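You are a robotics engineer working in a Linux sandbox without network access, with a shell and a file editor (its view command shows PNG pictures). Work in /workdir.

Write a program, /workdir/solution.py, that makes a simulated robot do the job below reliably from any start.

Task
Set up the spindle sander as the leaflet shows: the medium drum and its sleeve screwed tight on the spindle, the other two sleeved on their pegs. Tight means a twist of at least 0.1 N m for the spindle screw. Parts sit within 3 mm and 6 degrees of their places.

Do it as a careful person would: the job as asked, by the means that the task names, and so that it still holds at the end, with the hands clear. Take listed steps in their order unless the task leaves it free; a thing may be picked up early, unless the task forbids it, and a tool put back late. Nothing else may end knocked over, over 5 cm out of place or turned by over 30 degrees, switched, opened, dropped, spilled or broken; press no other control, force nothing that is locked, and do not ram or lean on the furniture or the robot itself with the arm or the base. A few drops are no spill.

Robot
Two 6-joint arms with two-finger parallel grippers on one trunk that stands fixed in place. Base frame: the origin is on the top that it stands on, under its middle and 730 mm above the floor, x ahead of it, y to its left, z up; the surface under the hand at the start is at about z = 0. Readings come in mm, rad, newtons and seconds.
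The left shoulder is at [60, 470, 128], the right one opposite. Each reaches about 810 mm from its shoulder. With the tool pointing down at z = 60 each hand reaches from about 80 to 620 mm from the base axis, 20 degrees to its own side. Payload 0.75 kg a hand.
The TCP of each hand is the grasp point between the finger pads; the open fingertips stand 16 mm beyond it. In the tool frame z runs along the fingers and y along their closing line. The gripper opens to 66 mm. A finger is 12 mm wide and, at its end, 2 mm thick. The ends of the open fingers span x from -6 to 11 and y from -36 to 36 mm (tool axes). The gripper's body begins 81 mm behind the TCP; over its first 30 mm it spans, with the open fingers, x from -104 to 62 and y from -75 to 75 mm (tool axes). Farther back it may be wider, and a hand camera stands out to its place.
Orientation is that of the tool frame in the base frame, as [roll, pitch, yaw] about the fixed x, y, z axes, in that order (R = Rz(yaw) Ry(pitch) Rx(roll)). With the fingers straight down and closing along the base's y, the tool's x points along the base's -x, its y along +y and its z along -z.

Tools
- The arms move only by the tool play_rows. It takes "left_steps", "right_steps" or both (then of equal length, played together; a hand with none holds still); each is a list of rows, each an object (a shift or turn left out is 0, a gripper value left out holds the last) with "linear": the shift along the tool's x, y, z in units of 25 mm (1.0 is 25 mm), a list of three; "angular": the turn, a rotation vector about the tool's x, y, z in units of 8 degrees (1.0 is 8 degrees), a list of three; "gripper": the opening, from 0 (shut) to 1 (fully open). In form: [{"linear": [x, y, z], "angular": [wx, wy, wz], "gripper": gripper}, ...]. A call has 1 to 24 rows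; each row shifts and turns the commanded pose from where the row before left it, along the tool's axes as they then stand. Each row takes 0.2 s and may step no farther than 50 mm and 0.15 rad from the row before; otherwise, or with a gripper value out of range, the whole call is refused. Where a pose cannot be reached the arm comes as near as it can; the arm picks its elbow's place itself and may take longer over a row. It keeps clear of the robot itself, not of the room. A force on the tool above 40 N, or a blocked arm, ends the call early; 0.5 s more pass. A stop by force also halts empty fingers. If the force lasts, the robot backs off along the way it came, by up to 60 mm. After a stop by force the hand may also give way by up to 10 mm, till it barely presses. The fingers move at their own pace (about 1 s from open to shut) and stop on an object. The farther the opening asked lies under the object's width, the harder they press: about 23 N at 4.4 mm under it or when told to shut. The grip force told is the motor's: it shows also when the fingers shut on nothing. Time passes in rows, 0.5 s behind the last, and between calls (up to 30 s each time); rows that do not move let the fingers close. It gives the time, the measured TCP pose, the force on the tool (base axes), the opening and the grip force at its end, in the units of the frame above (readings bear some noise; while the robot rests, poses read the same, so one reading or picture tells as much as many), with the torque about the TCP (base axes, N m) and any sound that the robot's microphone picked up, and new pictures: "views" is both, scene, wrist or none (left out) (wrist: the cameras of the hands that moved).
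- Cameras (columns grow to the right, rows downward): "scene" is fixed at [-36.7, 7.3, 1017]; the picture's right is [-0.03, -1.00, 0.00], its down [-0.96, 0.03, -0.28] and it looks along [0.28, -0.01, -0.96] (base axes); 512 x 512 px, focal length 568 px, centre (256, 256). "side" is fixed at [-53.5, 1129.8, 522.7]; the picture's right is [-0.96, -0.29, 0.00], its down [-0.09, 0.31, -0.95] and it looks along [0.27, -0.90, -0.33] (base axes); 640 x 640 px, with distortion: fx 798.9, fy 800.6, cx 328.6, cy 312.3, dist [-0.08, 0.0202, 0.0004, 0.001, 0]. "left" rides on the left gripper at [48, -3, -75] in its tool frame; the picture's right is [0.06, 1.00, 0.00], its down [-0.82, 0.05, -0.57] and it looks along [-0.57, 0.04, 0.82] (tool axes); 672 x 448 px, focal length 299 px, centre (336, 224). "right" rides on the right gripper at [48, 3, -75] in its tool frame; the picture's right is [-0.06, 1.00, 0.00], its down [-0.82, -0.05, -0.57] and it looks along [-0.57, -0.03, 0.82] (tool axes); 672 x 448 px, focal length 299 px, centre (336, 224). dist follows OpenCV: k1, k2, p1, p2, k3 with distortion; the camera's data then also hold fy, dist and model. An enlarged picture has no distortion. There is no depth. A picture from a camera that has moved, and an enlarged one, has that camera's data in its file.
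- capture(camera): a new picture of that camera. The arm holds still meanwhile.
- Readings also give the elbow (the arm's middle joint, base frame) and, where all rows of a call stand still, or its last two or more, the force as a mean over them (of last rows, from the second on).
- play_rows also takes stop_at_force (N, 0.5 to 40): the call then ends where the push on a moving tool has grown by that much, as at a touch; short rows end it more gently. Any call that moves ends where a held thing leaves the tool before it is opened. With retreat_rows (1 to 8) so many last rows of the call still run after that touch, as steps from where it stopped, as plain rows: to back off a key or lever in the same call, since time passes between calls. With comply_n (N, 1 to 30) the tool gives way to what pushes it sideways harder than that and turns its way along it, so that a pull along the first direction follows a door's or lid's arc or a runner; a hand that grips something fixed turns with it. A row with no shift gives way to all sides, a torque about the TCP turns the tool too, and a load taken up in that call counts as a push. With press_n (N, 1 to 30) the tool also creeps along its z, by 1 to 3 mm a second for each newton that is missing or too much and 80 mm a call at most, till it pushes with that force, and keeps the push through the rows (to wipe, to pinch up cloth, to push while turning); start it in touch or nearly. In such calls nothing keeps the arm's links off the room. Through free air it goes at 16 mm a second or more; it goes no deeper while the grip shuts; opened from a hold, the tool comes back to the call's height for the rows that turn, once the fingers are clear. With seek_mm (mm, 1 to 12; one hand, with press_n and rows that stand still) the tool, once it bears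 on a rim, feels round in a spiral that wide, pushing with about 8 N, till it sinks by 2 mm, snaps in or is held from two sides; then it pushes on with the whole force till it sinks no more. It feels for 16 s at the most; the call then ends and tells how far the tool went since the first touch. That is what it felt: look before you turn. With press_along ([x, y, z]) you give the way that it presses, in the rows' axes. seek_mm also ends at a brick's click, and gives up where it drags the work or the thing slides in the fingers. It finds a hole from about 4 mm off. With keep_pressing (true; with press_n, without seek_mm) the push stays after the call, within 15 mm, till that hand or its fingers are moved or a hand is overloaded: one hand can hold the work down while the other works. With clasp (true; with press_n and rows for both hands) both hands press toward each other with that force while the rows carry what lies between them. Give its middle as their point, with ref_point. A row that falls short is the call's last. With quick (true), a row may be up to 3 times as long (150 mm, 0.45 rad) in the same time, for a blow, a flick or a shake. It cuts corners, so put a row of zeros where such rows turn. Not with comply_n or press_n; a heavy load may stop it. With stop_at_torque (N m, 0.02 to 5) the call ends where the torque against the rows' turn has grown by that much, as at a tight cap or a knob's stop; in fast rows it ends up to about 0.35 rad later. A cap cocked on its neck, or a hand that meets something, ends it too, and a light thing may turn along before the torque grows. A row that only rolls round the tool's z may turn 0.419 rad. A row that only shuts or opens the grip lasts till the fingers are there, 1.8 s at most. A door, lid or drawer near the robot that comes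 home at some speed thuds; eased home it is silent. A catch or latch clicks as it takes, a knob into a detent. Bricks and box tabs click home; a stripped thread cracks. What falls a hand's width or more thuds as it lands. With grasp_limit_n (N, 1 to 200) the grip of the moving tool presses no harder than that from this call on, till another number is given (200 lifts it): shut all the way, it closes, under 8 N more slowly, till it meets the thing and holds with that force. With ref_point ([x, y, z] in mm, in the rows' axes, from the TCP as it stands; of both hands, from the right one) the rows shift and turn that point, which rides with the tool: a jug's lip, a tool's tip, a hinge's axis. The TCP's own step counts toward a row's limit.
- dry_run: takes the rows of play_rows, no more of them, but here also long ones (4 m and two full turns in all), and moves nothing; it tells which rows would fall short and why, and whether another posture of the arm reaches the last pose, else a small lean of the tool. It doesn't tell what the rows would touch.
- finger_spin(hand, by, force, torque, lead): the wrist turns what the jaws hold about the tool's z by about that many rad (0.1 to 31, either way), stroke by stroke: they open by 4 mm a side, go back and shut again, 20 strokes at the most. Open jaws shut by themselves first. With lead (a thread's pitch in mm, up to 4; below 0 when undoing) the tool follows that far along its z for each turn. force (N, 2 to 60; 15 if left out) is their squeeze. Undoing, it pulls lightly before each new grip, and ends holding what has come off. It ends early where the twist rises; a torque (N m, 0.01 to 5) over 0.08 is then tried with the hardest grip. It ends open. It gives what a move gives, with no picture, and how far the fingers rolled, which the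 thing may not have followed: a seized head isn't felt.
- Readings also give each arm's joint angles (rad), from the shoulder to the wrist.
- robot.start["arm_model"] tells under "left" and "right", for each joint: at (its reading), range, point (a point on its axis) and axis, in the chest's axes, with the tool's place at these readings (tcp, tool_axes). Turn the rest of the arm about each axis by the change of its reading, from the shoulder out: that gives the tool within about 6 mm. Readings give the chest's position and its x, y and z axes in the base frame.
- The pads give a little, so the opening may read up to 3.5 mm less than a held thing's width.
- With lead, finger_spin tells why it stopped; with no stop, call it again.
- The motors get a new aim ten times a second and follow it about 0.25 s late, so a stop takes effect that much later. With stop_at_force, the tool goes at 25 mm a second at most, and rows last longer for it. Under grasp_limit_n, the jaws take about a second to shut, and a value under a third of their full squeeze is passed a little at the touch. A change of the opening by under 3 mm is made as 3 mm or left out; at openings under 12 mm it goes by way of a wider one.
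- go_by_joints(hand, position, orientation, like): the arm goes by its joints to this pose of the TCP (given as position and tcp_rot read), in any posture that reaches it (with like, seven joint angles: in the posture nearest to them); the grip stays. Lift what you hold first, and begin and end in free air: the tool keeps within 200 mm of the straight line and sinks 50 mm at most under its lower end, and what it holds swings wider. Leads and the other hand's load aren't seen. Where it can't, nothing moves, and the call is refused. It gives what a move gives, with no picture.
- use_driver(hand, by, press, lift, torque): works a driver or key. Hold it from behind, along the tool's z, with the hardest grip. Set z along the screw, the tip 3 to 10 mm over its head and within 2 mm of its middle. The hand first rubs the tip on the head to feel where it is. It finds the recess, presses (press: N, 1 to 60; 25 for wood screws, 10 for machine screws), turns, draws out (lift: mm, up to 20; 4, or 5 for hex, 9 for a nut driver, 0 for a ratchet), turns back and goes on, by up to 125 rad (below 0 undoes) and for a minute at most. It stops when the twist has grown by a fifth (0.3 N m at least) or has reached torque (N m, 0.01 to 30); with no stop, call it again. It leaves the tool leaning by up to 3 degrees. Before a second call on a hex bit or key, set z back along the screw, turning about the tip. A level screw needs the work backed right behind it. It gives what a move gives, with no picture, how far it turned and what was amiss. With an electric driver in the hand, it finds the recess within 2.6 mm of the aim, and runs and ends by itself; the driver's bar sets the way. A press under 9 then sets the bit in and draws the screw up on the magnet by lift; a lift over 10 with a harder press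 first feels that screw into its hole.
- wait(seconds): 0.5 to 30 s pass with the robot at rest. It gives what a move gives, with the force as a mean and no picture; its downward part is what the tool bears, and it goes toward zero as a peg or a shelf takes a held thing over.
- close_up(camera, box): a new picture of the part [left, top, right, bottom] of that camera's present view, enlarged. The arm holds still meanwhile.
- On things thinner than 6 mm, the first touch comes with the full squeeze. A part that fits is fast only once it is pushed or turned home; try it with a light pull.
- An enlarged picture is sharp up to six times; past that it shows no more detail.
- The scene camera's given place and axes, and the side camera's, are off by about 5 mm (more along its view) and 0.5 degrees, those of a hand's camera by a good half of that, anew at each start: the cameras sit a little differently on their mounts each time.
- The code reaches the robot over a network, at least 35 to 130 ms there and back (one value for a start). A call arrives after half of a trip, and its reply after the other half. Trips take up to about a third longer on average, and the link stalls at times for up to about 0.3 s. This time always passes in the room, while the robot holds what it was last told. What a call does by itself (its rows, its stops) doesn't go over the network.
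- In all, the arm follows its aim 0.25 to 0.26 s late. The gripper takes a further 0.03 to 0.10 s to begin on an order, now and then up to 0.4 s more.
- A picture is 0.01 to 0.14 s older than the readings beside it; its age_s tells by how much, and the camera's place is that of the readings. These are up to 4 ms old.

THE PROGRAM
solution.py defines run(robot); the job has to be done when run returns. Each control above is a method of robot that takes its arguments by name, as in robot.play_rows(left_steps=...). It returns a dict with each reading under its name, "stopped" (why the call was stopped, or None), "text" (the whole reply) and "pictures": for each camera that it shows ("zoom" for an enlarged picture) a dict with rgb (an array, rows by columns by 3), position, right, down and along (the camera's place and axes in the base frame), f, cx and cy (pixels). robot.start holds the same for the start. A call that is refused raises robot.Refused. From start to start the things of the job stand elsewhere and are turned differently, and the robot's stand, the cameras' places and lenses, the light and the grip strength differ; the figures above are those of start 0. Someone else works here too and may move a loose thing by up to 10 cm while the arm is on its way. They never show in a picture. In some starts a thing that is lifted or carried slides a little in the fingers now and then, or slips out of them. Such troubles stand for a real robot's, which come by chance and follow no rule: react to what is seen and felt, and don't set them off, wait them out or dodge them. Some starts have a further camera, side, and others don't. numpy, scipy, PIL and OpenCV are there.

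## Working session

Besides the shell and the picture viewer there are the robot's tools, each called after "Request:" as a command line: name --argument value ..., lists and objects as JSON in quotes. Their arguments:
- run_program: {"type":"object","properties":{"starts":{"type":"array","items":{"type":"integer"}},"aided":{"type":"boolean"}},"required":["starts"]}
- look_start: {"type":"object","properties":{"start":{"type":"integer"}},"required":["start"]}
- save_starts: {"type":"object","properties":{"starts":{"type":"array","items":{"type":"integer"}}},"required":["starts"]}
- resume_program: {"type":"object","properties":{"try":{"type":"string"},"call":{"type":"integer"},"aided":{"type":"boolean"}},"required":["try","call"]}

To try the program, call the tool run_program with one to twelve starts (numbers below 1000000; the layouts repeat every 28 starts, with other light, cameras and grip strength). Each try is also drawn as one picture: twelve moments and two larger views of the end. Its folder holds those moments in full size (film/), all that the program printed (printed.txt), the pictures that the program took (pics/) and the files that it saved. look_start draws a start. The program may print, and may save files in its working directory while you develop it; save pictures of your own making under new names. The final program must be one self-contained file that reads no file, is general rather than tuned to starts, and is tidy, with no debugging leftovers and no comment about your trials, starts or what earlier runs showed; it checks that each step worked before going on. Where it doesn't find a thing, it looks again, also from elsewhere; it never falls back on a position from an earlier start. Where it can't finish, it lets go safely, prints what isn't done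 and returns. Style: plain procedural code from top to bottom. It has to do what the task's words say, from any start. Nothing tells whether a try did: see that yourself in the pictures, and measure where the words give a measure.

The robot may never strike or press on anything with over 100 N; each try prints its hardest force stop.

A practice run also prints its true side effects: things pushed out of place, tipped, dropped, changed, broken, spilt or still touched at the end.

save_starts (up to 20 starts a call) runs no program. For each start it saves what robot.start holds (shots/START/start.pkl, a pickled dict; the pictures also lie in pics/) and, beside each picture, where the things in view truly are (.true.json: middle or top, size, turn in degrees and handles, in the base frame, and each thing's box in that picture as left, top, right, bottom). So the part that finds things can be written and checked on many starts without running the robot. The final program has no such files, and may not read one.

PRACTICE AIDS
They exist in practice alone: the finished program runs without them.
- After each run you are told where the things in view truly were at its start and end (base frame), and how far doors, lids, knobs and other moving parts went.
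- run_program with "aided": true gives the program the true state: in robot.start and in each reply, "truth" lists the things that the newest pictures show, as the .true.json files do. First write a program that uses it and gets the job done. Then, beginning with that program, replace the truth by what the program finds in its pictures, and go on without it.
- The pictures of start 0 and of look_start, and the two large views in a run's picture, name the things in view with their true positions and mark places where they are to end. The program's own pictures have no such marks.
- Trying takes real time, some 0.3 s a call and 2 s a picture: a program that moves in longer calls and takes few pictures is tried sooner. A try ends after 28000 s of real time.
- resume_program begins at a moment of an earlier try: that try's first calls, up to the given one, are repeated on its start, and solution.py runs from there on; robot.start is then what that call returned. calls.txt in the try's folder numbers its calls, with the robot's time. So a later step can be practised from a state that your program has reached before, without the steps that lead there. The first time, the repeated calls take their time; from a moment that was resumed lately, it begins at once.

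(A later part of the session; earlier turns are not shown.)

```bash
cd /workdir && cat src/k_job.py src/j_driver.py
```

```text
# ---------------------------------------------------------------- the job

def new_cell(robot):
    """What is known of the bench. Till it is mapped, things are taken to stand in its middle."""
    board = frame(origin=BENCH_MIDDLE + BOARD_TOP * UP)
    return Record(robot=robot, arms=[new_arm(robot, hand) for hand in HANDS], mapped=False,
                  camera=as_picture(robot.start['pictures']['scene']), scene_shift=np.zeros(3),
                  board=board, stand=stand_on(board), driver=None, leaflet=None, sander=shifted(board, -SANDER_FOOT * UP),
                  parts={}, fitted=[], shunned=[], misses={name: [] for name in PARTS})


def check_seat(cell, arm, name):
    """Looks whether a part rests on its seat and notes where it is. Returns whether it does."""
    pose, height = find_on_post(cell, arm, name)
    if -SEATED < height < SEATED + (SCREW_LOOSE if name == 'screw' else 2 * (PARTS[name].h > 30)):
        cell.fitted.append(name)
    elif pose is not None:
        cell.parts[name] = pose
    return name in cell.fitted


def search(cell, name):
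    """Looks for a part with the scene camera, then with the hands' cameras. Returns whether it was found."""
    if survey(cell, name) and name in cell.parts:
        return True
    seat = carry(cell.sander, [*PARTS[name].seat[:2], 0])
    around = carry(cell.sander, [(0, 125, SANDER_FOOT), (0, -125, SANDER_FOOT), (-130, 0, SANDER_FOOT), (150, 0, SANDER_FOOT)])
    places = [carry(cell.board, (x, y, 0)) for x, y in ((130, 330), (-120, 460), (-230, 220), (150, 0), (-230, -220), (-120, -460), (170, -330))]
    for place in [seat, *sorted(around, key=lambda place: -place[0]), *places]:
        arm, view = viewpoint(cell, place)
        if view is None or not bring_hand(cell, arm, view):
            continue
        if place is seat:
            check_seat(cell, arm, name)
        if name not in cell.fitted and name not in cell.parts:
            pic = snap(arm)
            cell.parts.update(spot_parts(cell, pic, [name], 0.22, name))
            log('  search', show('search', pic, []), place.round(), np.sort([c[0] for c in DBG.choices])[::-1][:3])  #DBG
        if name in cell.fitted or name in cell.parts:
            return True
    return False


def move(cell, name, away_from=None):
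    """Takes a part one move on: to its seat or to a better place. Returns False if there is no way to take it."""
    plan = approach(cell, name, away_from)
    if plan is None:
        cell.misses[name].append(middle_of(name, cell.parts.pop(name)))
        return True
    if plan.cost == np.inf:
        return False
    arm = plan.arm
    if not pick(cell, arm, name, plan.pose, plan.tool):
        return True
    for attempt in range(3 if plan.rest is None else 0):
        measure_grasp(arm)
        cost, seat = best_seat(cell, solids_of(cell), arm, name, arm.grasp)
        if cost == np.inf:
            break
        if fit_on(cell, arm, name, seat):
            check_seat(cell, arm, name)
            return True
        if not holding(arm, name):
            break
        shun(cell, arm, seat @ invert(arm.grasp))
        rise(arm, max(PARTS[name].entry + 35 - held_on(arm, cell.sander, name)[2, 3], 20), cell.sander[:3, 2])
        if attempt == 1:
            survey(cell)
    put_down(cell, arm, plan.rest)
    return True


def clear_round(cell, place, but=None):
    """Moves away one of the parts that stand close to a place. Returns False if none can be."""
    gaps = {name: np.linalg.norm(middle_of(name, pose) - place) for name, pose in cell.parts.items() if name != but}
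    return any(move(cell, name, place) for name in sorted(gaps, key=gaps.get)[:2] if gaps[name] < 130)


def install(cell, name):
    """Gets a part from wherever it is onto its seat. Returns whether it rests there."""
    for attempt in range(10):
        log('=====', name, attempt, DBG.t)  #DBG
        if name not in cell.parts and not (search(cell, name) or search(cell, name)):
            return False
        if not (name in cell.fitted or move(cell, name) or clear_round(cell, middle_of(name, cell.parts[name]), name)):
            return False
        if name in cell.fitted:
            return True
    return False


def run(robot):
    cell = new_cell(robot)
    steps = [*list(PARTS)[:6], 'tighten', *list(PARTS)[6:]]
    cell, steps = dev_start(cell, steps)  #DBG
    try:
        ready = cell.mapped or any(survey(cell) and calibrate(cell) for attempt in range(3))
        dump(cell, 'ready')  #DBG
        while ready and steps and (tighten(cell) if steps[0] == 'tighten' else install(cell, steps[0])):
            dump(cell, steps[0])  #DBG
            steps.pop(0)
    except robot.Refused as refusal:
        print('A move was refused:', refusal)
    for arm in cell.arms:
        if arm.held:
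            put_down(cell, arm)
        park(cell, arm)
    print('Not done: ' + ', '.join(steps) if steps else 'The sander is set up.')


# ---------------------------------------------------------------- tightening the screw

def fit_driver(pic, guess, lowest, reach):
    """The driver's pose in the camera's frame, searched within reach pixels, or None."""
    guess = guess @ frame(origin=DRIVER.grip * UP)
    scales = 1 + np.linspace(-1, 1, 5) * reach / 400
    tilts = np.linspace(-1, 1, 3) * 0.07 if reach < 40 else np.linspace(-1, 1, 5) * 0.16
    for patched in (True, False):
        outline = handle_outline(lowest, patched)
        starts = [slide_outline(pic, variants(guess @ nudge([0, 0, z, 0, tilt, 0]), np.zeros(3), scales), outline,
                                reach, False) for z in (-10, 0, 10) for tilt in tilts]
        pose, share, _ = max((fit_outline(pic, start, outline, [3, 3, 3, 0.03, 0.04, 0.04], (8, 6, 4, 3, 2), False)
                              for start in [guess, *starts]), key=lambda found: found[1])
        log('  driver', show('driver', pic, [(pose, outline, False)]), patched, round(share, 2), (invert(guess) @ pose)[:3, 3], turn_vector((invert(guess) @ pose)[:3, :3]) / DEG)  #DBG
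        if share > 0.7:
            return pose @ frame(origin=-DRIVER.grip * UP)
    return None


def measure_driver(arm, lowest=0):
    """Measures how the driver sits in the fingers. Returns whether it was seen there."""
    pic = snap(arm)
    for reach in (10, 60):
        pose = fit_driver(pic, invert(arm.mount) @ arm.grasp, lowest, reach)
        if pose is not None:
            arm.grasp = arm.mount @ pose
            return holding(arm, 'driver')
    return False


def look_past_driver(arm, place, radius):
    pic = snap(arm, carry(invert(tool_now(arm) @ arm.mount), place), radius)
    pic.held = 'driver', invert(arm.mount) @ arm.grasp
    return pic


def find_head(arm, expected, reach):
    """The pose of the screw head's top, searched within reach mm by way of the disc under it, or None."""
    screw, disc = PARTS['screw'], PARTS['clamp disc']

    def disc_outline(eye):
        edges = part_edges('clamp disc', eye)
        return edges[np.hypot(edges[:, 0], edges[:, 1]) > disc.r - 2]

    def head_outline(eye):
        return screw_edges(eye + screw.h * UP, False) - np.r_[screw.h * UP, 0, 0, 0]

    pic = look_past_driver(arm, carry(expected, -8 * UP), disc.r + 4 + reach)
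    guess = invert(pic.view) @ expected @ frame(origin=-(disc.h + 7) * UP)
    starts = [slide_outline(pic, [pose], disc_outline, int((reach + 2) * pic.f / guess[2, 3]))
              for pose in variants(guess, np.zeros(3), (0.97, 0.985, 1, 1.015, 1.03))]
    below, share, _ = max((fit_outline(pic, start, disc_outline, [3, 3, 4, 0.003, 0.003, 0.001]) for start in starts),
                          key=lambda found: found[1])
    head, head_share, _ = max((fit_outline(pic, below @ frame(origin=(disc.h + height) * UP), head_outline,
                                           [0.3, 0.3, 2, 0.002, 0.002, 0.001], (4, 3, 2)) for height in (4, 6, 8, 10)),
                              key=lambda found: found[1])
    log('  head', show('head', pic, [(head, head_outline, True), (below, disc_outline, True), (pic.held[1], driver_edges, False)]), round(share, 2), round(head_share, 2), (invert(below) @ head)[:3, 3], (invert(expected) @ pic.view @ head)[:3, 3])  #DBG
    return pic.view @ head if share > 0.4 and head_share > 0.5 else None


def find_socket(arm, expected, reach):
    """The pose of the mouth of the driver's hole in its block, searched within reach mm, or None."""
    def outline(eye):
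        return np.vstack([rectangle_edges([0, 0, 0], BLOCK_HALF[::-1], 4), circle_edges([0, 0, 0], SOCKET_RADIUS, 60)])

    pic = look_past_driver(arm, expected[:3, 3], 50 + reach)
    guess = invert(pic.view) @ expected
    turns = [(0, 0, a * DEG) for a in (-6, -3, 0, 3, 6)]
    guess = slide_outline(pic, variants(guess, np.zeros(3), (1,), turns), outline, int((reach + 2) * pic.f / guess[2, 3]))
    pose, share, _ = fit_outline(pic, guess, outline, [3, 3, 3, 0.003, 0.003, 0.04])
    log('  socket', show('socket', pic, [(pose, outline, True), (pic.held[1], driver_edges, False)]), round(share, 2), (invert(expected) @ pic.view @ pose)[:3, 3])  #DBG
    return pic.view @ pose if share > 0.45 else None


def aim_driver(cell, arm, find, target, leeway):
    """Brings the driver's tip just over a target. Returns the target's pose as last seen, or None."""
    solids, shape, axis = solids_of(cell, arm), hand_shape(2 * DRIVER.r), target[:3, 2]
    headings = HEADINGS if find is find_head else [0]
    tools = [target @ frame(about_z(heading)) @ invert(arm.grasp) for heading in headings]
    tool = min(tools, key=lambda tool: pose_cost(solids, arm.hand, tool, (-15, 15, 45), shape))
    if not travel(cell, arm, shifted(tool, 45 * axis)):
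        return None
    for height, gain, reach in [(28, 0.9, 16), (14, 0.8, 5)] + [(5, 0.6, 2)] * 10:
        come_down(arm, tool_for(arm, shifted(target, height * axis)), gain)
        target = find(arm, target, reach) if measure_driver(arm) else None
        if target is None:
            return None
        over = invert(target) @ tool_now(arm) @ arm.grasp
        log(' tip', over[:3, 3], over[:2, 2] / DEG, arm.force)  #DBG
        if height < 10 and np.hypot(*over[:2, 3]) < leeway:
            return target
        leeway += 0.05
    return None


def in_block(cell):
    return cell.driver is not None and cell.driver[2, 2] > 0.9


def driver_grasp(cell, arm):
    """The cost of the best grasp of the driver and the tool's pose in its frame. It is held in balance if it lies."""
    solids, shape = solids_of(Record(**{**vars(cell), 'driver': None})), hand_shape(DRIVER_OPENING)
    choices = [(0, grasp_pose('driver', DRIVER_LEAN))] if in_block(cell) else [
        (abs(lower - 15) / 10 + abs(lean) / 10, shifted(grasp_pose('driver', DRIVER_LEAN + lean * DEG), -lower * UP))
        for lower in (-10, 0, 15, 30) for lean in (-14, 0, 14)]
    return min(((cost + pose_cost(solids, arm.hand, cell.driver @ grasp, (0, 30, 70), shape), grasp)
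                for cost, grasp in choices), key=lambda choice: choice[0])


def take_driver(cell, arm, grasp):
    """Takes the driver by its sides, so that the camera sees its tip, and lifts it."""
    lowest, backed = SOCKET_DEPTH * in_block(cell), shifted(grasp, [14, 0, 0])
    if not bring_hand(cell, arm, shifted(cell.driver @ backed, min(105, headroom(arm.hand, cell.driver @ backed) + 5) * UP)):
        return
    for height, reach in ((85, 100), (60, 20)) if in_block(cell) else ((65, 100), (35, 20)):
        come_down(arm, shifted(cell.driver @ backed, height * UP), 0.9)
        pic = snap(arm)
        pose = fit_driver(pic, invert(pic.view) @ cell.driver, lowest, reach)
        if pose is None:
            return
        cell.driver = driver = pic.view @ pose
        if in_block(cell):
            cell.stand = cell.driver = frame(swing(driver[:3, 2], UP) @ driver[:3, :3], driver[:3, 3])
    if not in_block(cell):
        set_opening(arm, DRIVER_OPENING)
    if go_straight(arm, shifted(driver @ grasp, 8 * UP), 8):
        go_straight(arm, shifted(driver @ grasp, 0.7 * miss_of(arm, tool_aimed(arm), DRIVER.pad)), 4)
        log('  at driver', miss_of(arm, driver @ grasp, DRIVER.pad) @ driver[:3, :3], arm.force)  #DBG
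        set_opening(arm, 0, grasp_limit_n=DRIVER.squeeze)
        arm.grasp = invert(tool_now(arm)) @ driver
        if measure_driver(arm, lowest):
            arm.held, cell.driver = 'driver', None
            rise(arm, SOCKET_DEPTH + 36, step=8)
            measure_driver(arm)
            return
    leave_driver(cell, arm)


def fetch_driver(cell, arm):
    """Gets the driver into the hand from its block or from where it has fallen. Returns whether the hand holds it."""
    for attempt in range(5):
        if arm.held and holding(arm, 'driver'):
            return True
        if arm.held or attempt > 1:
            arm.held = None
            rise(arm, 60)
            survey(cell, 'driver')
        cost, grasp = driver_grasp(cell, arm)
        log('===== driver', attempt, round(cost, 1), cell.driver[:3, 2:].T.ravel(), DBG.t)  #DBG
        if cost < np.inf or in_block(cell):
            take_driver(cell, arm, grasp)
        elif not clear_round(cell, carry(cell.driver, DRIVER.grip * UP)):
            break
    return arm.held is not None and holding(arm, 'driver')


def leave_driver(cell, arm):
    set_opening(arm, FULL_OPENING)
    arm.held = None
    go_straight(arm, shifted(tool_aimed(arm), 12 * cell.driver[:3, 0] + 90 * UP), 10)


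def drive_screw(cell, arm):
    """Presses the driver on the screw, which makes it run. Returns whether its clutch let go on the seated screw."""
    seated = seat_pose(cell.sander, 'screw') @ frame(origin=PARTS['screw'].h * UP)
    head = aim_driver(cell, arm, find_head, seated @ frame(origin=4 * UP), 0.7)
    if head is None:
        return False
    axis, clicked = head[:3, 2], False
    sink(arm, tool_for(arm, shifted(head, -2 * axis)), arm.grasp[:3, 3], axis)
    for spell in range(6):
        take_readings(arm, arm.robot.play_rows(**{arm.hand + '_steps': [{}] * 20}, press_n=DRIVER_PRESS + spell // 3 * 2,
                                               press_along=(-arm.grasp[:3, 2]).tolist()))
        tip = carry(invert(head) @ tool_now(arm), arm.grasp[:3, 3])
        log(' press', tip, arm.force, DBG.reply[arm.hand + '_torque'], arm.heard, DBG.t)  #DBG
        clicked = 'click' in arm.heard
        if clicked or arm.stopped or tip[2] < -22 or np.hypot(*tip[:2]) > 25:
            break
    for step in range(12):
        if carry(invert(head) @ tool_now(arm), arm.grasp[:3, 3])[2] < 22:
            go_straight(arm, shifted(tool_aimed(arm), 15 * axis), 8)
    settle(arm, arm.q)
    log(' settled', (arm.q - arm.aim) / DEG, DBG.t)  #DBG
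    return clicked


def return_driver(cell, arm):
    """Sets the driver back into its block. Returns whether it stands there."""
    mouth = aim_driver(cell, arm, find_socket, cell.stand @ frame(origin=SOCKET_DEPTH * UP), 1.0)
    if mouth is None:
        return False
    cell.stand, tip = mouth @ frame(origin=-SOCKET_DEPTH * UP), arm.grasp[:3, 3]
    if sink(arm, tool_for(arm, shifted(mouth, -12 * UP)), tip) < 6:
        go_straight(arm, tool_for(arm, shifted(cell.stand, 6 * UP)), 5, stop_at_force=20)
        sink(arm, tool_for(arm, cell.stand), tip)
    log(' returned', carry(invert(cell.stand) @ tool_now(arm), tip), arm.force)  #DBG
    if measure_driver(arm, SOCKET_DEPTH) and carry(invert(cell.stand) @ tool_now(arm), arm.grasp[:3, 3])[2] < 15:
        cell.driver = cell.stand
        leave_driver(cell, arm)
        return True
    rise(arm, SOCKET_DEPTH + 20)
    return False


def tighten(cell):
    """Tightens the screw with the driver and puts that back. Returns whether the screw is tight."""
    arm, tight = cell.arms[HANDS.index('right')], False
    for attempt in range(5):
        if tight or not fetch_driver(cell, arm):
            break
        tight = drive_screw(cell, arm)
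    for attempt in range(5):
        if in_block(cell) or not fetch_driver(cell, arm) or return_driver(cell, arm):
            break
    if arm.held:
        put_down(cell, arm)
    if not in_block(cell):
        print('Not done: the screwdriver is not back in its block.')
    return tight
```

Request:
run_program --starts '[113,116,118,120,122,123,124,125,126,127]'

```text
start 113: the program ran to its end; ended at 768 s after 512 calls; force stops 0; side effects: none; picture: runs/040_start113/film.png
truly, at the start (base frame, mm): spindle sander middle [179.0, 50.0, 80.0], turned -80.0 degrees; bottom washer middle [358.0, 212.0, 23.0], turned -90.0 degrees; medium rubber drum middle [342.0, 46.0, 47.0], turned -95.0 degrees; medium sanding sleeve middle [234.0, 245.0, 47.0], turned -39.0 degrees; small rubber drum middle [164.0, -136.0, 47.0], turned -31.0 degrees; small sanding sleeve middle [283.0, -169.0, 47.0], turned -25.0 degrees; large rubber drum middle [234.0, -257.0, 47.0], turned 125.0 degrees; large sanding sleeve middle [357.0, -213.0, 47.0], turned 116.0 degrees; throat ring middle [354.0, 297.0, 26.0], turned -90.0 degrees; clamp disc middle [421.0, 18.0, 17.0], turned 1.0 degrees; spindle screw middle [410.0, 339.0, 16.0], turned -92.0 degrees; spindle sander board middle [322.0, 22.0, 12.0], turned -90.0 degrees; electric cross screwdriver middle [419.0, -318.0, 171.0], turned -90.0 degrees; way bar (green end pushed in: it drives in; red: o middle [414.0, -318.0, 120.0], slid to 5.0 (shut -5.0, open 5.0); spindle sander leaflet middle [613.0, -12.0, 133.0], turned -93.0 degrees; electric cross screwdriver shaft middle [420.0, -318.0, 67.0], turned to -0.0 degrees (shut 0.0, open 360.0)
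truly, at the end (base frame, mm): spindle sander middle [177.0, 50.0, 80.0], turned -81.0 degrees; bottom washer middle [170.0, 97.0, 74.0], turned -129.0 degrees; medium rubber drum middle [167.0, 97.0, 111.0], turned -90.0 degrees; medium sanding sleeve middle [167.0, 97.0, 111.0], turned 15.0 degrees; small rubber drum middle [148.0, -45.0, 59.0], turned -72.0 degrees; small sanding sleeve middle [148.0, -45.0, 59.0], turned -50.0 degrees; large rubber drum middle [224.0, -32.0, 64.0], turned 161.0 degrees; large sanding sleeve middle [224.0, -33.0, 64.0], turned 41.0 degrees; throat ring middle [169.0, 97.0, 76.0], turned -113.0 degrees; clamp disc middle [165.0, 98.0, 150.0], turned 10.0 degrees; spindle screw middle [165.0, 97.0, 147.0], turned -105.0 degrees; electric cross screwdriver middle [418.0, -318.0, 171.0], turned -92.0 degrees; way bar (green end pushed in: it drives in; red: o middle [412.0, -318.0, 121.0], slid to 5.0 (shut -5.0, open 5.0); electric cross screwdriver shaft middle [417.0, -319.0, 67.0], turned to -2506.1 degrees (shut 0.0, open 360.0); tool block middle [416.0, -319.0, 47.0], turned -90.0 degrees
truly, parts that move: way bar (green end pushed in: it drives in; red: o slides from -5 (shut) to 5 (open) mm: 5 at the start, 5 to 5 on the way, 5 at the end; electric cross screwdriver shaft turns from 0 (shut) to 360 (open) degrees: -0 at the start, -2506.1 to 0.5 on the way, -2506.1 at the end
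The sander is set up.

start 116: the program ran to its end; ended at 1033 s after 689 calls; force stops 0; side effects: none; picture: runs/040_start116/film.png
truly, at the start (base frame, mm): spindle sander middle [248.0, -7.0, 80.0], turned 10.0 degrees; bottom washer middle [398.0, 193.0, 23.0], turned -90.0 degrees; medium rubber drum middle [265.0, 207.0, 47.0], turned -83.0 degrees; medium sanding sleeve middle [506.0, 361.0, 47.0], turned 67.0 degrees; small rubber drum middle [457.0, 113.0, 47.0], turned -137.0 degrees; small sanding sleeve middle [281.0, -271.0, 47.0], turned -147.0 degrees; large rubber drum middle [485.0, 10.0, 47.0], turned 7.0 degrees; large sanding sleeve middle [413.0, -218.0, 47.0], turned -144.0 degrees; throat ring middle [394.0, 278.0, 26.0], turned -90.0 degrees; clamp disc middle [224.0, -224.0, 17.0], turned -21.0 degrees; spindle screw middle [506.0, 218.0, 16.0], turned 3.0 degrees; electric cross screwdriver middle [459.0, -337.0, 171.0], turned -90.0 degrees; way bar (green end pushed in: it drives in; red: o middle [455.0, -337.0, 120.0], slid to 5.0 (shut -5.0, open 5.0); electric cross screwdriver shaft middle [460.0, -337.0, 67.0], turned to -0.0 degrees (shut 0.0, open 360.0); tool block middle [460.0, -337.0, 47.0], turned -90.0 degrees; spindle sander board middle [362.0, 3.0, 12.0], turned -90.0 degrees
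truly, at the end (base frame, mm): spindle sander middle [248.0, -7.0, 80.0], turned 10.0 degrees; bottom washer middle [202.0, -15.0, 73.0], turned -123.0 degrees; medium rubber drum middle [201.0, -15.0, 111.0], turned -101.0 degrees; medium sanding sleeve middle [201.0, -15.0, 110.0], turned 17.0 degrees; small rubber drum middle [345.0, -35.0, 63.0], turned -171.0 degrees; small sanding sleeve middle [345.0, -35.0, 63.0], turned -73.0 degrees; large rubber drum middle [331.0, 40.0, 63.0], turned -84.0 degrees; large sanding sleeve middle [330.0, 39.0, 62.0], turned -26.0 degrees; throat ring middle [202.0, -15.0, 75.0], turned -147.0 degrees; clamp disc middle [200.0, -15.0, 150.0], turned 91.0 degrees; spindle screw middle [200.0, -15.0, 146.0], turned -130.0 degrees; electric cross screwdriver middle [458.0, -336.0, 171.0], turned -92.0 degrees; way bar (green end pushed in: it drives in; red: o middle [453.0, -337.0, 121.0], slid to 5.0 (shut -5.0, open 5.0); electric cross screwdriver shaft middle [458.0, -338.0, 67.0], turned to -2529.7 degrees (shut 0.0, open 360.0); tool block middle [458.0, -338.0, 47.0], turned -90.0 degrees
truly, parts that move: way bar (green end pushed in: it drives in; red: o slides from -5 (shut) to 5 (open) mm: 5 at the start, 5 to 5 on the way, 5 at the end; electric cross screwdriver shaft turns from 0 (shut) to 360 (open) degrees: -0 at the start, -2529.7 to -0 on the way, -2529.7 at the end
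The sander is set up.

start 118: the program ran to its end; ended at 899 s after 536 calls; force stops 0; side effects: none; picture: runs/040_start118/film.png
truly, at the start (base frame, mm): spindle sander middle [184.0, 66.0, 82.0], turned 70.0 degrees; bottom washer middle [360.0, 187.0, 23.0], turned -90.0 degrees; medium rubber drum middle [431.0, 151.0, 47.0], turned 28.0 degrees; medium sanding sleeve middle [440.0, 45.0, 47.0], turned -3.0 degrees; small rubber drum middle [228.0, -177.0, 47.0], turned -3.0 degrees; small sanding sleeve middle [299.0, -267.0, 47.0], turned 28.0 degrees; large rubber drum middle [427.0, -86.0, 47.0], turned -121.0 degrees; large sanding sleeve middle [338.0, -339.0, 47.0], turned 167.0 degrees; throat ring middle [354.0, 272.0, 26.0], turned -90.0 degrees; clamp disc middle [179.0, -244.0, 17.0], turned -26.0 degrees; spindle screw middle [455.0, 364.0, 16.0], turned 61.0 degrees; spindle sander board middle [327.0, -2.0, 12.0], turned -90.0 degrees; electric cross screwdriver middle [430.0, -342.0, 171.0], turned -90.0 degrees; way bar (green end pushed in: it drives in; red: o middle [425.0, -342.0, 121.0], slid to 5.0 (shut -5.0, open 5.0); spindle sander leaflet middle [617.0, 48.0, 133.0], turned -92.0 degrees; tool block middle [429.0, -342.0, 47.0], turned -90.0 degrees
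truly, at the end (base frame, mm): spindle sander middle [184.0, 67.0, 82.0], turned 70.0 degrees; bottom washer middle [169.0, 22.0, 75.0], turned -83.0 degrees; medium rubber drum middle [165.0, 21.0, 112.0], turned 79.0 degrees; medium sanding sleeve middle [165.0, 21.0, 111.0], turned 45.0 degrees; small rubber drum middle [260.0, 135.0, 72.0], turned -77.0 degrees; small sanding sleeve middle [260.0, 135.0, 71.0], turned -147.0 degrees; large rubber drum middle [188.0, 162.0, 65.0], turned 154.0 degrees; large sanding sleeve middle [188.0, 162.0, 64.0], turned -163.0 degrees; throat ring middle [168.0, 22.0, 76.0], turned -84.0 degrees; clamp disc middle [161.0, 21.0, 151.0], turned -36.0 degrees; spindle screw middle [161.0, 21.0, 147.0], turned -86.0 degrees; electric cross screwdriver middle [425.0, -344.0, 171.0], turned -90.0 degrees; way bar (green end pushed in: it drives in; red: o middle [420.0, -343.0, 121.0], slid to 5.0 (shut -5.0, open 5.0); electric cross screwdriver shaft middle [424.0, -343.0, 67.0], turned to -2413.9 degrees (shut 0.0, open 360.0); tool block middle [424.0, -343.0, 47.0], turned -89.0 degrees
truly, parts that move: way bar (green end pushed in: it drives in; red: o slides from -5 (shut) to 5 (open) mm: 5 at the start, 5 to 5 on the way, 5 at the end; electric cross screwdriver shaft turns from 0 (shut) to 360 (open) degrees: -0 at the start, -2413.9 to 0.3 on the way, -2413.9 at the end
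The sander is set up.

start 120: the program ran to its end; ended at 865 s after 527 calls; force stops 0; side effects: none; picture: runs/040_start120/film.png
truly, at the start (base frame, mm): spindle sander middle [343.0, -47.0, 82.0], turned -89.0 degrees; bottom washer middle [414.0, 146.0, 23.0], turned -89.0 degrees; medium rubber drum middle [315.0, 231.0, 47.0], turned 139.0 degrees; medium sanding sleeve middle [498.0, 34.0, 47.0], turned -132.0 degrees; small rubber drum middle [301.0, -339.0, 47.0], turned 46.0 degrees; small sanding sleeve middle [175.0, -201.0, 15.0], turned 91.0 degrees; large rubber drum middle [467.0, -218.0, 47.0], turned 177.0 degrees; large sanding sleeve middle [386.0, -371.0, 47.0], turned -161.0 degrees; throat ring middle [408.0, 231.0, 26.0], turned -89.0 degrees; clamp disc middle [440.0, -299.0, 17.0], turned -172.0 degrees; spindle screw middle [534.0, -38.0, 16.0], turned 4.0 degrees; spindle sander board middle [383.0, -44.0, 12.0], turned -89.0 degrees; electric cross screwdriver middle [487.0, -382.0, 171.0], turned -89.0 degrees; way bar (green end pushed in: it drives in; red: o middle [482.0, -382.0, 120.0], slid to 5.0 (shut -5.0, open 5.0); electric cross screwdriver shaft middle [488.0, -382.0, 67.0], turned to -0.0 degrees (shut 0.0, open 360.0); tool block middle [488.0, -383.0, 47.0], turned -89.0 degrees
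truly, at the end (base frame, mm): spindle sander middle [343.0, -47.0, 82.0], turned -89.0 degrees; bottom washer middle [342.0, 1.0, 76.0], turned -66.0 degrees; medium rubber drum middle [342.0, 1.0, 114.0], turned 127.0 degrees; medium sanding sleeve middle [342.0, 0.0, 113.0], turned -127.0 degrees; small rubber drum middle [299.0, -137.0, 63.0], turned 146.0 degrees; small sanding sleeve middle [299.0, -137.0, 63.0], turned -36.0 degrees; large rubber drum middle [377.0, -136.0, 63.0], turned -136.0 degrees; large sanding sleeve middle [377.0, -136.0, 63.0], turned 119.0 degrees; throat ring middle [342.0, 0.0, 78.0], turned -103.0 degrees; clamp disc middle [342.0, 1.0, 153.0], turned -52.0 degrees; spindle screw middle [342.0, 0.0, 149.0], turned -88.0 degrees; electric cross screwdriver middle [486.0, -382.0, 171.0], turned -90.0 degrees; way bar (green end pushed in: it drives in; red: o middle [480.0, -382.0, 121.0], slid to 5.0 (shut -5.0, open 5.0); electric cross screwdriver shaft middle [485.0, -383.0, 67.0], turned to -13791.5 degrees (shut 0.0, open 360.0); tool block middle [484.0, -383.0, 47.0], turned -89.0 degrees
truly, parts that move: way bar (green end pushed in: it drives in; red: o slides from -5 (shut) to 5 (open) mm: 5 at the start, 5 to 5 on the way, 5 at the end; electric cross screwdriver shaft turns from 0 (shut) to 360 (open) degrees: -0 at the start, -13791.5 to 0.1 on the way, -13791.5 at the end
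The sander is set up.

start 122: the program ran to its end; ended at 791 s after 506 calls; force stops 0; side effects: none; picture: runs/040_start122/film.png
truly, at the start (base frame, mm): spindle sander middle [229.0, 40.0, 79.0], turned -157.0 degrees; bottom washer middle [423.0, 175.0, 23.0], turned -90.0 degrees; medium rubber drum middle [466.0, -78.0, 47.0], turned -115.0 degrees; medium sanding sleeve middle [462.0, 360.0, 47.0], turned -15.0 degrees; small rubber drum middle [532.0, -69.0, 47.0], turned 43.0 degrees; small sanding sleeve middle [405.0, -310.0, 47.0], turned -170.0 degrees; large rubber drum middle [487.0, 97.0, 47.0], turned -83.0 degrees; large sanding sleeve middle [407.0, -237.0, 47.0], turned -122.0 degrees; throat ring middle [418.0, 260.0, 26.0], turned -90.0 degrees; clamp disc middle [225.0, -141.0, 15.0], turned -168.0 degrees; spindle screw middle [363.0, 304.0, 16.0], turned 156.0 degrees; spindle sander board middle [388.0, -15.0, 12.0], turned -90.0 degrees; electric cross screwdriver middle [487.0, -354.0, 171.0], turned -90.0 degrees; way bar (green end pushed in: it drives in; red: o middle [482.0, -354.0, 120.0], slid to 5.0 (shut -5.0, open 5.0); electric cross screwdriver shaft middle [488.0, -355.0, 67.0], turned to -0.0 degrees (shut 0.0, open 360.0); tool block middle [488.0, -355.0, 47.0], turned -90.0 degrees
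truly, at the end (base frame, mm): spindle sander middle [228.0, 40.0, 79.0], turned -157.0 degrees; bottom washer middle [272.0, 59.0, 75.0], turned -113.0 degrees; medium rubber drum middle [270.0, 59.0, 113.0], turned -72.0 degrees; medium sanding sleeve middle [270.0, 59.0, 112.0], turned -65.0 degrees; small rubber drum middle [130.0, 46.0, 56.0], turned 125.0 degrees; small sanding sleeve middle [131.0, 46.0, 55.0], turned -17.0 degrees; large rubber drum middle [159.0, -25.0, 57.0], turned -43.0 degrees; large sanding sleeve middle [159.0, -25.0, 57.0], turned 165.0 degrees; throat ring middle [272.0, 58.0, 77.0], turned -132.0 degrees; clamp disc middle [269.0, 59.0, 152.0], turned 107.0 degrees; spindle screw middle [269.0, 58.0, 148.0], turned -151.0 degrees; electric cross screwdriver middle [482.0, -357.0, 171.0], turned -92.0 degrees; way bar (green end pushed in: it drives in; red: o middle [477.0, -356.0, 120.0], slid to 5.0 (shut -5.0, open 5.0); electric cross screwdriver shaft middle [483.0, -356.0, 67.0], turned to -2339.8 degrees (shut 0.0, open 360.0); tool block middle [484.0, -355.0, 47.0], turned -90.0 degrees
truly, parts that move: way bar (green end pushed in: it drives in; red: o slides from -5 (shut) to 5 (open) mm: 5 at the start, 5 to 5 on the way, 5 at the end; electric cross screwdriver shaft turns from 0 (shut) to 360 (open) degrees: -0 at the start, -2339.8 to 0.3 on the way, -2339.8 at the end
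The sander is set up.

start 123: the program ran to its end; ended at 794 s after 500 calls; force stops 0; side effects: none; picture: runs/040_start123/film.png
truly, at the start (base frame, mm): spindle sander middle [220.0, -119.0, 80.0], turned 21.0 degrees; bottom washer middle [350.0, 100.0, 23.0], turned -88.0 degrees; medium rubber drum middle [422.0, 264.0, 47.0], turned 47.0 degrees; medium sanding sleeve middle [434.0, -64.0, 47.0], turned 140.0 degrees; small rubber drum middle [282.0, -339.0, 47.0], turned 151.0 degrees; small sanding sleeve middle [170.0, -298.0, 47.0], turned 115.0 degrees; large rubber drum middle [430.0, -325.0, 47.0], turned -102.0 degrees; large sanding sleeve middle [346.0, -324.0, 47.0], turned 106.0 degrees; throat ring middle [342.0, 185.0, 26.0], turned -88.0 degrees; clamp disc middle [272.0, -398.0, 17.0], turned -81.0 degrees; spindle screw middle [298.0, 125.0, 16.0], turned -161.0 degrees; spindle sander board middle [322.0, -91.0, 12.0], turned -88.0 degrees; electric cross screwdriver middle [433.0, -427.0, 171.0], turned -88.0 degrees; way bar (green end pushed in: it drives in; red: o middle [428.0, -427.0, 120.0], slid to 5.0 (shut -5.0, open 5.0); electric cross screwdriver shaft middle [433.0, -427.0, 67.0], turned to -0.0 degrees (shut 0.0, open 360.0); spindle sander leaflet middle [620.0, -24.0, 133.0], turned -87.0 degrees
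truly, at the end (base frame, mm): spindle sander middle [220.0, -119.0, 80.0], turned 21.0 degrees; bottom washer middle [175.0, -135.0, 74.0], turned -24.0 degrees; medium rubber drum middle [175.0, -136.0, 111.0], turned -133.0 degrees; medium sanding sleeve middle [175.0, -136.0, 111.0], turned -62.0 degrees; small rubber drum middle [320.0, -130.0, 63.0], turned 71.0 degrees; small sanding sleeve middle [321.0, -131.0, 63.0], turned -43.0 degrees; large rubber drum middle [292.0, -57.0, 63.0], turned 38.0 degrees; large sanding sleeve middle [292.0, -57.0, 62.0], turned -88.0 degrees; throat ring middle [176.0, -136.0, 75.0], turned 179.0 degrees; clamp disc middle [174.0, -135.0, 150.0], turned -87.0 degrees; spindle screw middle [174.0, -136.0, 147.0], turned -136.0 degrees; electric cross screwdriver middle [432.0, -425.0, 171.0], turned -90.0 degrees; way bar (green end pushed in: it drives in; red: o middle [426.0, -426.0, 121.0], slid to 5.0 (shut -5.0, open 5.0); electric cross screwdriver shaft middle [430.0, -427.0, 67.0], turned to -2337.8 degrees (shut 0.0, open 360.0); tool block middle [430.0, -427.0, 47.0], turned -88.0 degrees
truly, parts that move: way bar (green end pushed in: it drives in; red: o slides from -5 (shut) to 5 (open) mm: 5 at the start, 5 to 5 on the way, 5 at the end; electric cross screwdriver shaft turns from 0 (shut) to 360 (open) degrees: -0 at the start, -2337.8 to 0.3 on the way, -2337.8 at the end
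The sander is set up.

start 124: the program ran to its end; ended at 753 s after 496 calls; force stops 0; side effects: none; picture: runs/040_start124/film.png
truly, at the start (base frame, mm): spindle sander middle [326.0, -31.0, 82.0], turned -90.0 degrees; bottom washer middle [402.0, 161.0, 23.0], turned -90.0 degrees; medium rubber drum middle [266.0, 170.0, 47.0], turned -112.0 degrees; medium sanding sleeve middle [476.0, 39.0, 47.0], turned 59.0 degrees; small rubber drum middle [397.0, -267.0, 47.0], turned -148.0 degrees; small sanding sleeve middle [306.0, -241.0, 47.0], turned 144.0 degrees; large rubber drum middle [253.0, -308.0, 47.0], turned -95.0 degrees; large sanding sleeve middle [483.0, -188.0, 47.0], turned -97.0 degrees; throat ring middle [398.0, 246.0, 26.0], turned -90.0 degrees; clamp disc middle [326.0, -333.0, 17.0], turned -66.0 degrees; spindle screw middle [340.0, 288.0, 16.0], turned -168.0 degrees; spindle sander board middle [366.0, -29.0, 12.0], turned -90.0 degrees; electric cross screwdriver middle [462.0, -369.0, 171.0], turned -90.0 degrees; way bar (green end pushed in: it drives in; red: o middle [458.0, -370.0, 120.0], slid to 5.0 (shut -5.0, open 5.0); spindle sander leaflet middle [662.0, -58.0, 133.0], turned -85.0 degrees; tool block middle [464.0, -370.0, 47.0], turned -90.0 degrees
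truly, at the end (base frame, mm): spindle sander middle [326.0, -31.0, 82.0], turned -90.0 degrees; bottom washer middle [326.0, 17.0, 76.0], turned 174.0 degrees; medium rubber drum middle [327.0, 16.0, 114.0], turned -125.0 degrees; medium sanding sleeve middle [326.0, 16.0, 113.0], turned 34.0 degrees; small rubber drum middle [281.0, -121.0, 63.0], turned -135.0 degrees; small sanding sleeve middle [280.0, -121.0, 63.0], turned 118.0 degrees; large rubber drum middle [357.0, -122.0, 63.0], turned -55.0 degrees; large sanding sleeve middle [357.0, -121.0, 63.0], turned -63.0 degrees; throat ring middle [326.0, 16.0, 78.0], turned 107.0 degrees; clamp disc middle [327.0, 16.0, 153.0], turned -167.0 degrees; spindle screw middle [326.0, 16.0, 149.0], turned -118.0 degrees; electric cross screwdriver middle [463.0, -368.0, 171.0], turned -90.0 degrees; way bar (green end pushed in: it drives in; red: o middle [457.0, -369.0, 121.0], slid to 5.0 (shut -5.0, open 5.0); electric cross screwdriver shaft middle [461.0, -370.0, 67.0], turned to -2389.9 degrees (shut 0.0, open 360.0); tool block middle [461.0, -370.0, 47.0], turned -90.0 degrees
truly, parts that move: way bar (green end pushed in: it drives in; red: o slides from -5 (shut) to 5 (open) mm: 5 at the start, 5 to 5 on the way, 5 at the end; electric cross screwdriver shaft turns from 0 (shut) to 360 (open) degrees: -0 at the start, -2390 to 0.3 on the way, -2389.9 at the end
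The sander is set up.

start 125: the program ran to its end; ended at 1368 s after 942 calls; force stops 0; side effects: none; picture: runs/040_start125/film.png
truly, at the start (base frame, mm): spindle sander middle [216.0, -83.0, 80.0], turned 95.0 degrees; bottom washer middle [409.0, 149.0, 23.0], turned -94.0 degrees; medium rubber drum middle [530.0, 281.0, 47.0], turned -88.0 degrees; medium sanding sleeve middle [467.0, 77.0, 47.0], turned -137.0 degrees; small rubber drum middle [503.0, -1.0, 47.0], turned -168.0 degrees; small sanding sleeve middle [218.0, -285.0, 47.0], turned 50.0 degrees; large rubber drum middle [439.0, -139.0, 47.0], turned 11.0 degrees; large sanding sleeve middle [317.0, -341.0, 47.0], turned -2.0 degrees; throat ring middle [409.0, 234.0, 26.0], turned -94.0 degrees; clamp disc middle [360.0, -268.0, 17.0], turned -138.0 degrees; spindle screw middle [406.0, -53.0, 16.0], turned -135.0 degrees; spindle sander board middle [362.0, -39.0, 12.0], turned -94.0 degrees; electric cross screwdriver middle [439.0, -384.0, 171.0], turned -94.0 degrees; way bar (green end pushed in: it drives in; red: o middle [434.0, -384.0, 120.0], slid to 5.0 (shut -5.0, open 5.0); electric cross screwdriver shaft middle [440.0, -384.0, 67.0], turned to -0.0 degrees (shut 0.0, open 360.0); spindle sander leaflet middle [669.0, -42.0, 133.0], turned -89.0 degrees
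truly, at the end (base frame, mm): spindle sander middle [215.0, -83.0, 80.0], turned 95.0 degrees; bottom washer middle [219.0, -131.0, 75.0], turned 11.0 degrees; medium rubber drum middle [218.0, -131.0, 112.0], turned -100.0 degrees; medium sanding sleeve middle [218.0, -131.0, 112.0], turned -145.0 degrees; small rubber drum middle [254.0, 10.0, 63.0], turned 94.0 degrees; small sanding sleeve middle [253.0, 10.0, 63.0], turned -3.0 degrees; large rubber drum middle [177.0, 4.0, 60.0], turned 41.0 degrees; large sanding sleeve middle [177.0, 4.0, 60.0], turned -51.0 degrees; throat ring middle [220.0, -131.0, 76.0], turned -40.0 degrees; clamp disc middle [216.0, -131.0, 151.0], turned 28.0 degrees; spindle screw middle [217.0, -131.0, 148.0], turned -9.0 degrees; electric cross screwdriver middle [437.0, -382.0, 171.0], turned -95.0 degrees; way bar (green end pushed in: it drives in; red: o middle [432.0, -382.0, 121.0], slid to 5.0 (shut -5.0, open 5.0); electric cross screwdriver shaft middle [436.0, -384.0, 67.0], turned to -2414.2 degrees (shut 0.0, open 360.0); tool block middle [436.0, -384.0, 47.0], turned -94.0 degrees
truly, parts that move: way bar (green end pushed in: it drives in; red: o slides from -5 (shut) to 5 (open) mm: 5 at the start, 5 to 5 on the way, 5 at the end; electric cross screwdriver shaft turns from 0 (shut) to 360 (open) degrees: -0 at the start, -2414.3 to 0.4 on the way, -2414.2 at the end
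The sander is set up.

start 126: the program ran to its end; ended at 820 s after 538 calls; force stops 0; side effects: none; picture: runs/040_start126/film.png
truly, at the start (base frame, mm): spindle sander middle [343.0, -83.0, 82.0], turned -90.0 degrees; bottom washer middle [420.0, 109.0, 23.0], turned -90.0 degrees; medium rubber drum middle [520.0, -66.0, 47.0], turned -16.0 degrees; medium sanding sleeve middle [504.0, 286.0, 47.0], turned 52.0 degrees; small rubber drum middle [348.0, -266.0, 47.0], turned -114.0 degrees; small sanding sleeve middle [265.0, -267.0, 47.0], turned -155.0 degrees; large rubber drum middle [305.0, -337.0, 47.0], turned 9.0 degrees; large sanding sleeve middle [450.0, -298.0, 47.0], turned 36.0 degrees; throat ring middle [415.0, 194.0, 26.0], turned -90.0 degrees; clamp disc middle [218.0, -149.0, 14.0], turned -115.0 degrees; spindle screw middle [333.0, 141.0, 16.0], turned -89.0 degrees; spindle sander board middle [383.0, -81.0, 12.0], turned -90.0 degrees; electric cross screwdriver middle [480.0, -421.0, 171.0], turned -90.0 degrees; way bar (green end pushed in: it drives in; red: o middle [475.0, -421.0, 120.0], slid to 5.0 (shut -5.0, open 5.0); tool block middle [481.0, -422.0, 47.0], turned -90.0 degrees; spindle sander leaflet middle [665.0, -92.0, 133.0], turned -91.0 degrees
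truly, at the end (base frame, mm): spindle sander middle [343.0, -83.0, 82.0], turned -90.0 degrees; bottom washer middle [344.0, -35.0, 76.0], turned -46.0 degrees; medium rubber drum middle [344.0, -35.0, 114.0], turned -58.0 degrees; medium sanding sleeve middle [344.0, -35.0, 113.0], turned 47.0 degrees; small rubber drum middle [298.0, -172.0, 63.0], turned -102.0 degrees; small sanding sleeve middle [298.0, -171.0, 63.0], turned -172.0 degrees; large rubber drum middle [375.0, -173.0, 63.0], turned -8.0 degrees; large sanding sleeve middle [375.0, -173.0, 63.0], turned 17.0 degrees; throat ring middle [344.0, -36.0, 78.0], turned -131.0 degrees; clamp disc middle [344.0, -35.0, 153.0], turned -27.0 degrees; spindle screw middle [344.0, -36.0, 149.0], turned -84.0 degrees; electric cross screwdriver middle [475.0, -419.0, 171.0], turned -92.0 degrees; way bar (green end pushed in: it drives in; red: o middle [470.0, -420.0, 120.0], slid to 5.0 (shut -5.0, open 5.0); electric cross screwdriver shaft middle [476.0, -422.0, 67.0], turned to -2354.5 degrees (shut 0.0, open 360.0); tool block middle [476.0, -422.0, 47.0], turned -90.0 degrees
truly, parts that move: way bar (green end pushed in: it drives in; red: o slides from -5 (shut) to 5 (open) mm: 5 at the start, 5 to 5 on the way, 5 at the end; electric cross screwdriver shaft turns from 0 (shut) to 360 (open) degrees: -0 at the start, -2354.5 to -0 on the way, -2354.5 at the end
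The sander is set up.

start 127: the program ran to its end; ended at 790 s after 504 calls; force stops 0; side effects: none; picture: runs/040_start127/film.png
truly, at the start (base frame, mm): spindle sander middle [183.0, 51.0, 80.0], turned -90.0 degrees; bottom washer middle [350.0, 193.0, 23.0], turned -90.0 degrees; medium rubber drum middle [410.0, 63.0, 47.0], turned 123.0 degrees; medium sanding sleeve middle [212.0, 239.0, 47.0], turned -85.0 degrees; small rubber drum middle [316.0, -79.0, 47.0], turned 114.0 degrees; small sanding sleeve middle [190.0, -256.0, 47.0], turned 121.0 degrees; large rubber drum middle [405.0, -200.0, 47.0], turned 82.0 degrees; large sanding sleeve middle [264.0, -259.0, 47.0], turned -40.0 degrees; throat ring middle [344.0, 278.0, 26.0], turned -90.0 degrees; clamp disc middle [208.0, -163.0, 17.0], turned 48.0 degrees; spindle screw middle [305.0, 348.0, 16.0], turned 18.0 degrees; spindle sander board middle [316.0, 2.0, 12.0], turned -90.0 degrees; electric cross screwdriver middle [417.0, -337.0, 171.0], turned -90.0 degrees; way bar (green end pushed in: it drives in; red: o middle [412.0, -337.0, 120.0], slid to 5.0 (shut -5.0, open 5.0); spindle sander leaflet middle [606.0, -146.0, 133.0], turned -91.0 degrees; electric cross screwdriver shaft middle [418.0, -337.0, 67.0], turned to -0.1 degrees (shut 0.0, open 360.0)
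truly, at the end (base frame, mm): spindle sander middle [182.0, 51.0, 80.0], turned -90.0 degrees; bottom washer middle [183.0, 99.0, 75.0], turned -127.0 degrees; medium rubber drum middle [181.0, 99.0, 112.0], turned 141.0 degrees; medium sanding sleeve middle [181.0, 99.0, 111.0], turned -21.0 degrees; small rubber drum middle [138.0, -38.0, 59.0], turned 85.0 degrees; small sanding sleeve middle [138.0, -38.0, 59.0], turned 88.0 degrees; large rubber drum middle [215.0, -37.0, 62.0], turned 114.0 degrees; large sanding sleeve middle [215.0, -38.0, 62.0], turned -17.0 degrees; throat ring middle [182.0, 99.0, 76.0], turned -82.0 degrees; clamp disc middle [180.0, 99.0, 151.0], turned -134.0 degrees; spindle screw middle [179.0, 99.0, 148.0], turned -115.0 degrees; electric cross screwdriver middle [416.0, -339.0, 171.0], turned -91.0 degrees; way bar (green end pushed in: it drives in; red: o middle [410.0, -338.0, 121.0], slid to 5.0 (shut -5.0, open 5.0); electric cross screwdriver shaft middle [415.0, -338.0, 67.0], turned to -2582.0 degrees (shut 0.0, open 360.0); tool block middle [415.0, -337.0, 47.0], turned -90.0 degrees
truly, parts that move: way bar (green end pushed in: it drives in; red: o slides from -5 (shut) to 5 (open) mm: 5 at the start, 5 to 5 on the way, 5 at the end; electric cross screwdriver shaft turns from 0 (shut) to 360 (open) degrees: -0.1 at the start, -2582 to 0.2 on the way, -2582 at the end
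The sander is set up.
```

```bash
cd /workdir; grep -n -A40 "===== driver" runs/040_start120/log.txt | cut -c1-200 | head -70; for s in 113 116 118 120 122 123 124 125 126 127; do echo $s $(grep "=====" runs/040_start$s/log.txt | awk '{printf "%s_%s_%s ", $2,$3,$4}' | cut -c1-600); done
```

```text
275:===== driver 0 0.9 [   0.      0.      1.    492.61 -383.44   18.  ] 471.6
276-travel left 0.0 0.0 10.5 [32. 68.] 0.0
277-travel right 0.0 0.0 2.0 [68. 14.] 0.0
278-  driver 82 True 0.98 [ 2.49 -5.07 -0.22] [ 0.48  0.29 -1.48]
279-  driver 83 True 0.88 [ 0.07 -2.36 -0.97] [ 0.55 -0.53  0.81]
280-  at driver [ 0.1  -0.01 -0.41] [0.3 0.6 2.1]
281-  driver 84 True 0.87 [0.92 0.56 0.55] [-0.08  0.12  0.01]
282-  driver 85 True 0.84 [-0.   -0.1  -2.68] [-0.02  0.97  0.33]
283-travel right 0.0 0.0 11.5 [28. 51.] 0.0
284-  driver 86 True 0.88 [-0.08  0.02  0.51] [-0.01 -0.3  -0.09]
285-  head 87 0.83 1.0 [ 0.   -0.35 16.26] [-0.43 -0.11  1.48]
286- tip [ 6.56  5.11 24.2 ] [-1.59 -1.08] [ 0.4  1.6 -0.9]
287-  driver 88 True 0.88 [0.06 0.07 2.17] [ 0.   -0.64 -0.18]
288-  head 89 0.82 0.97 [ 0.17 -0.34 17.13] [-0.11  0.41  1.31]
289- tip [ 3.34  0.91 13.31] [-0.73 -0.15] [ 0.8  1.2 -0.9]
290-  driver 90 True 0.86 [ 0.01  0.02 -0.  ] [-0.01  0.01 -0.08]
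291-  head 91 0.81 0.91 [-0.05 -0.39 16.23] [-0.34  0.43 -1.6 ]
292- tip [-1.08  0.07  7.06] [ 0.21 -0.32] [-0.9 -0.2 -1.3]
293-  driver 92 True 0.86 [ 0.01 -0.   -0.  ] [0.   0.05 0.01]
294-  head 93 0.78 0.95 [-0.05 -0.39 16.23] [ 0.45 -0.41 -0.44]
295- tip [-0.76 -0.34  4.38] [-0.    0.32] [ 0.4  1.  -1.3]
296-   sink -2.5 4.8 [ 1.1 -0.6  1.9]
297-   sink -0.6 4.7 [2.4 0.6 4.7]
298- press [-3.67  7.28 -6.65] [3.4 0.4 7.6] [-0.03, -0.32, 0.04]  528.1
299- press [-4.26  6.51 -6.71] [2.1 0.3 8.8] [-0.11, -0.08, 0.03]  532.8
300- press [-4.74  6.9  -6.69] [3.6 0.5 8. ] [0.07, -0.47, -0.02]  537.4
301- press [-5.61  6.78 -6.79] [2.3 1.6 9.3] [-0.18, -0.19, 0.02]  542.0
302- press [-10.67  -8.53  -8.3 ] [-0.3  0.8 12.2] [-0.24, 0.42, 0.05]  546.6
303- press [-12.59  -8.66  -7.36] [-0.5 -0.9 12.6] [0.22, 0.24, 0.07]  551.2
304- settled [ 0.    0.74  0.11 -0.8   0.11  0.  ] 558.2
305-travel right 0.11 0.0 7.5 [43. 51.] 0.0
306-  driver 94 True 0.85 [-0.12 -0.04 -1.31] [-0.5  -5.7   0.15]
307-  head 95 0.88 0.82 [ 0.13  0.07 15.49] [0.52 0.32 0.65]
308- tip [  3.29 -25.36  11.97] [-2.15  7.69] [ 0.3  0.9 -1.9]
309-  driver 96 True 0.89 [-0.25 -0.04  0.1 ] [ 0.04 -0.44  0.04]
310-  head 97 0.75 1.0 [ 0.1   0.1  16.19] [-0.06  0.52 -1.6 ]
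311- tip [-1.28 -3.03 13.65] [-0.2   0.59] [ 0.3  1.2 -1.5]
312-  driver 98 True 0.87 [ 0.02 -0.    0.01] [-0.05  0.02  0.06]
313-  head 99 0.75 0.93 [ 0.13  0.01 16.59] [-0.06  0.25  0.63]
314- tip [-0.31 -0.25  5.35] [ 0.08 -0.12] [-0.5  0.3 -1.6]
315-   sink -2.5 1.9 [ 0.6  1.  -0.7]
113 washer_0_94.7 medium_drum_0 medium_sleeve_0 throat_ring_0 clamp_disc_0 screw_0_355.2 driver_0_0.7 large_drum_0 small_drum_0 large_sleeve_0 large_sleeve_1 small_sleeve_0
116 washer_0_91.9 medium_drum_0 medium_sleeve_0 throat_ring_0 clamp_disc_0 screw_0_371.2 screw_1_406.8 screw_2_464.0 screw_3_486.8 screw_4_523.9 screw_5_559.0 screw_6_598.4 driver_0_0.7 large_drum_0 small_drum_0 large_sleeve_0 small_sleeve_0
118 washer_0_93.0 medium_drum_0 medium_sleeve_0 throat_ring_0 clamp_disc_0 screw_0_402.3 driver_0_0.7 large_drum_0 small_drum_0 large_sleeve_0 large_sleeve_1 small_sleeve_0
120 washer_0_87.4 medium_drum_0 medium_sleeve_0 throat_ring_0 clamp_disc_0 clamp_disc_1 screw_0_406.1 driver_0_0.9 large_drum_0 small_drum_0 large_sleeve_0 small_sleeve_0
122 washer_0_97.8 medium_drum_0 medium_sleeve_0 throat_ring_0 clamp_disc_0 screw_0_389.6 driver_0_0.8 large_drum_0 small_drum_0 large_sleeve_0 small_sleeve_0
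123 washer_0_83.9 medium_drum_0 medium_sleeve_0 throat_ring_0 clamp_disc_0 screw_0_412.6 driver_0_1.1 large_drum_0 small_drum_0 large_sleeve_0 small_sleeve_0
124 washer_0_92.0 medium_drum_0 medium_sleeve_0 throat_ring_0 clamp_disc_0 screw_0_397.3 driver_0_0.8 large_drum_0 small_drum_0 large_sleeve_0 small_sleeve_0
125 washer_0_85.9 washer_1_188.9 washer_2_236.2 medium_drum_0 medium_sleeve_0 throat_ring_0 throat_ring_1 clamp_disc_0 screw_0_573.2 screw_1_621.3 screw_2_821.3 screw_3_854.7 screw_4_878.3 screw_5_899.8 screw_6_959.1 driver_0_0.9 large_drum_0 small_drum_0 large_sleeve_0 small_sleeve_0
126 washer_0_86.5 medium_drum_0 medium_sleeve_0 throat_ring_0 throat_ring_1 throat_ring_2 clamp_disc_0 screw_0_446.5 driver_0_1.0 large_drum_0 small_drum_0 large_sleeve_0 small_sleeve_0
127 washer_0_84.3 medium_drum_0 medium_sleeve_0 throat_ring_0 clamp_disc_0 screw_0_370.4 screw_1_422.5 driver_0_0.7 large_drum_0 small_drum_0 large_sleeve_0 small_sleeve_0
```

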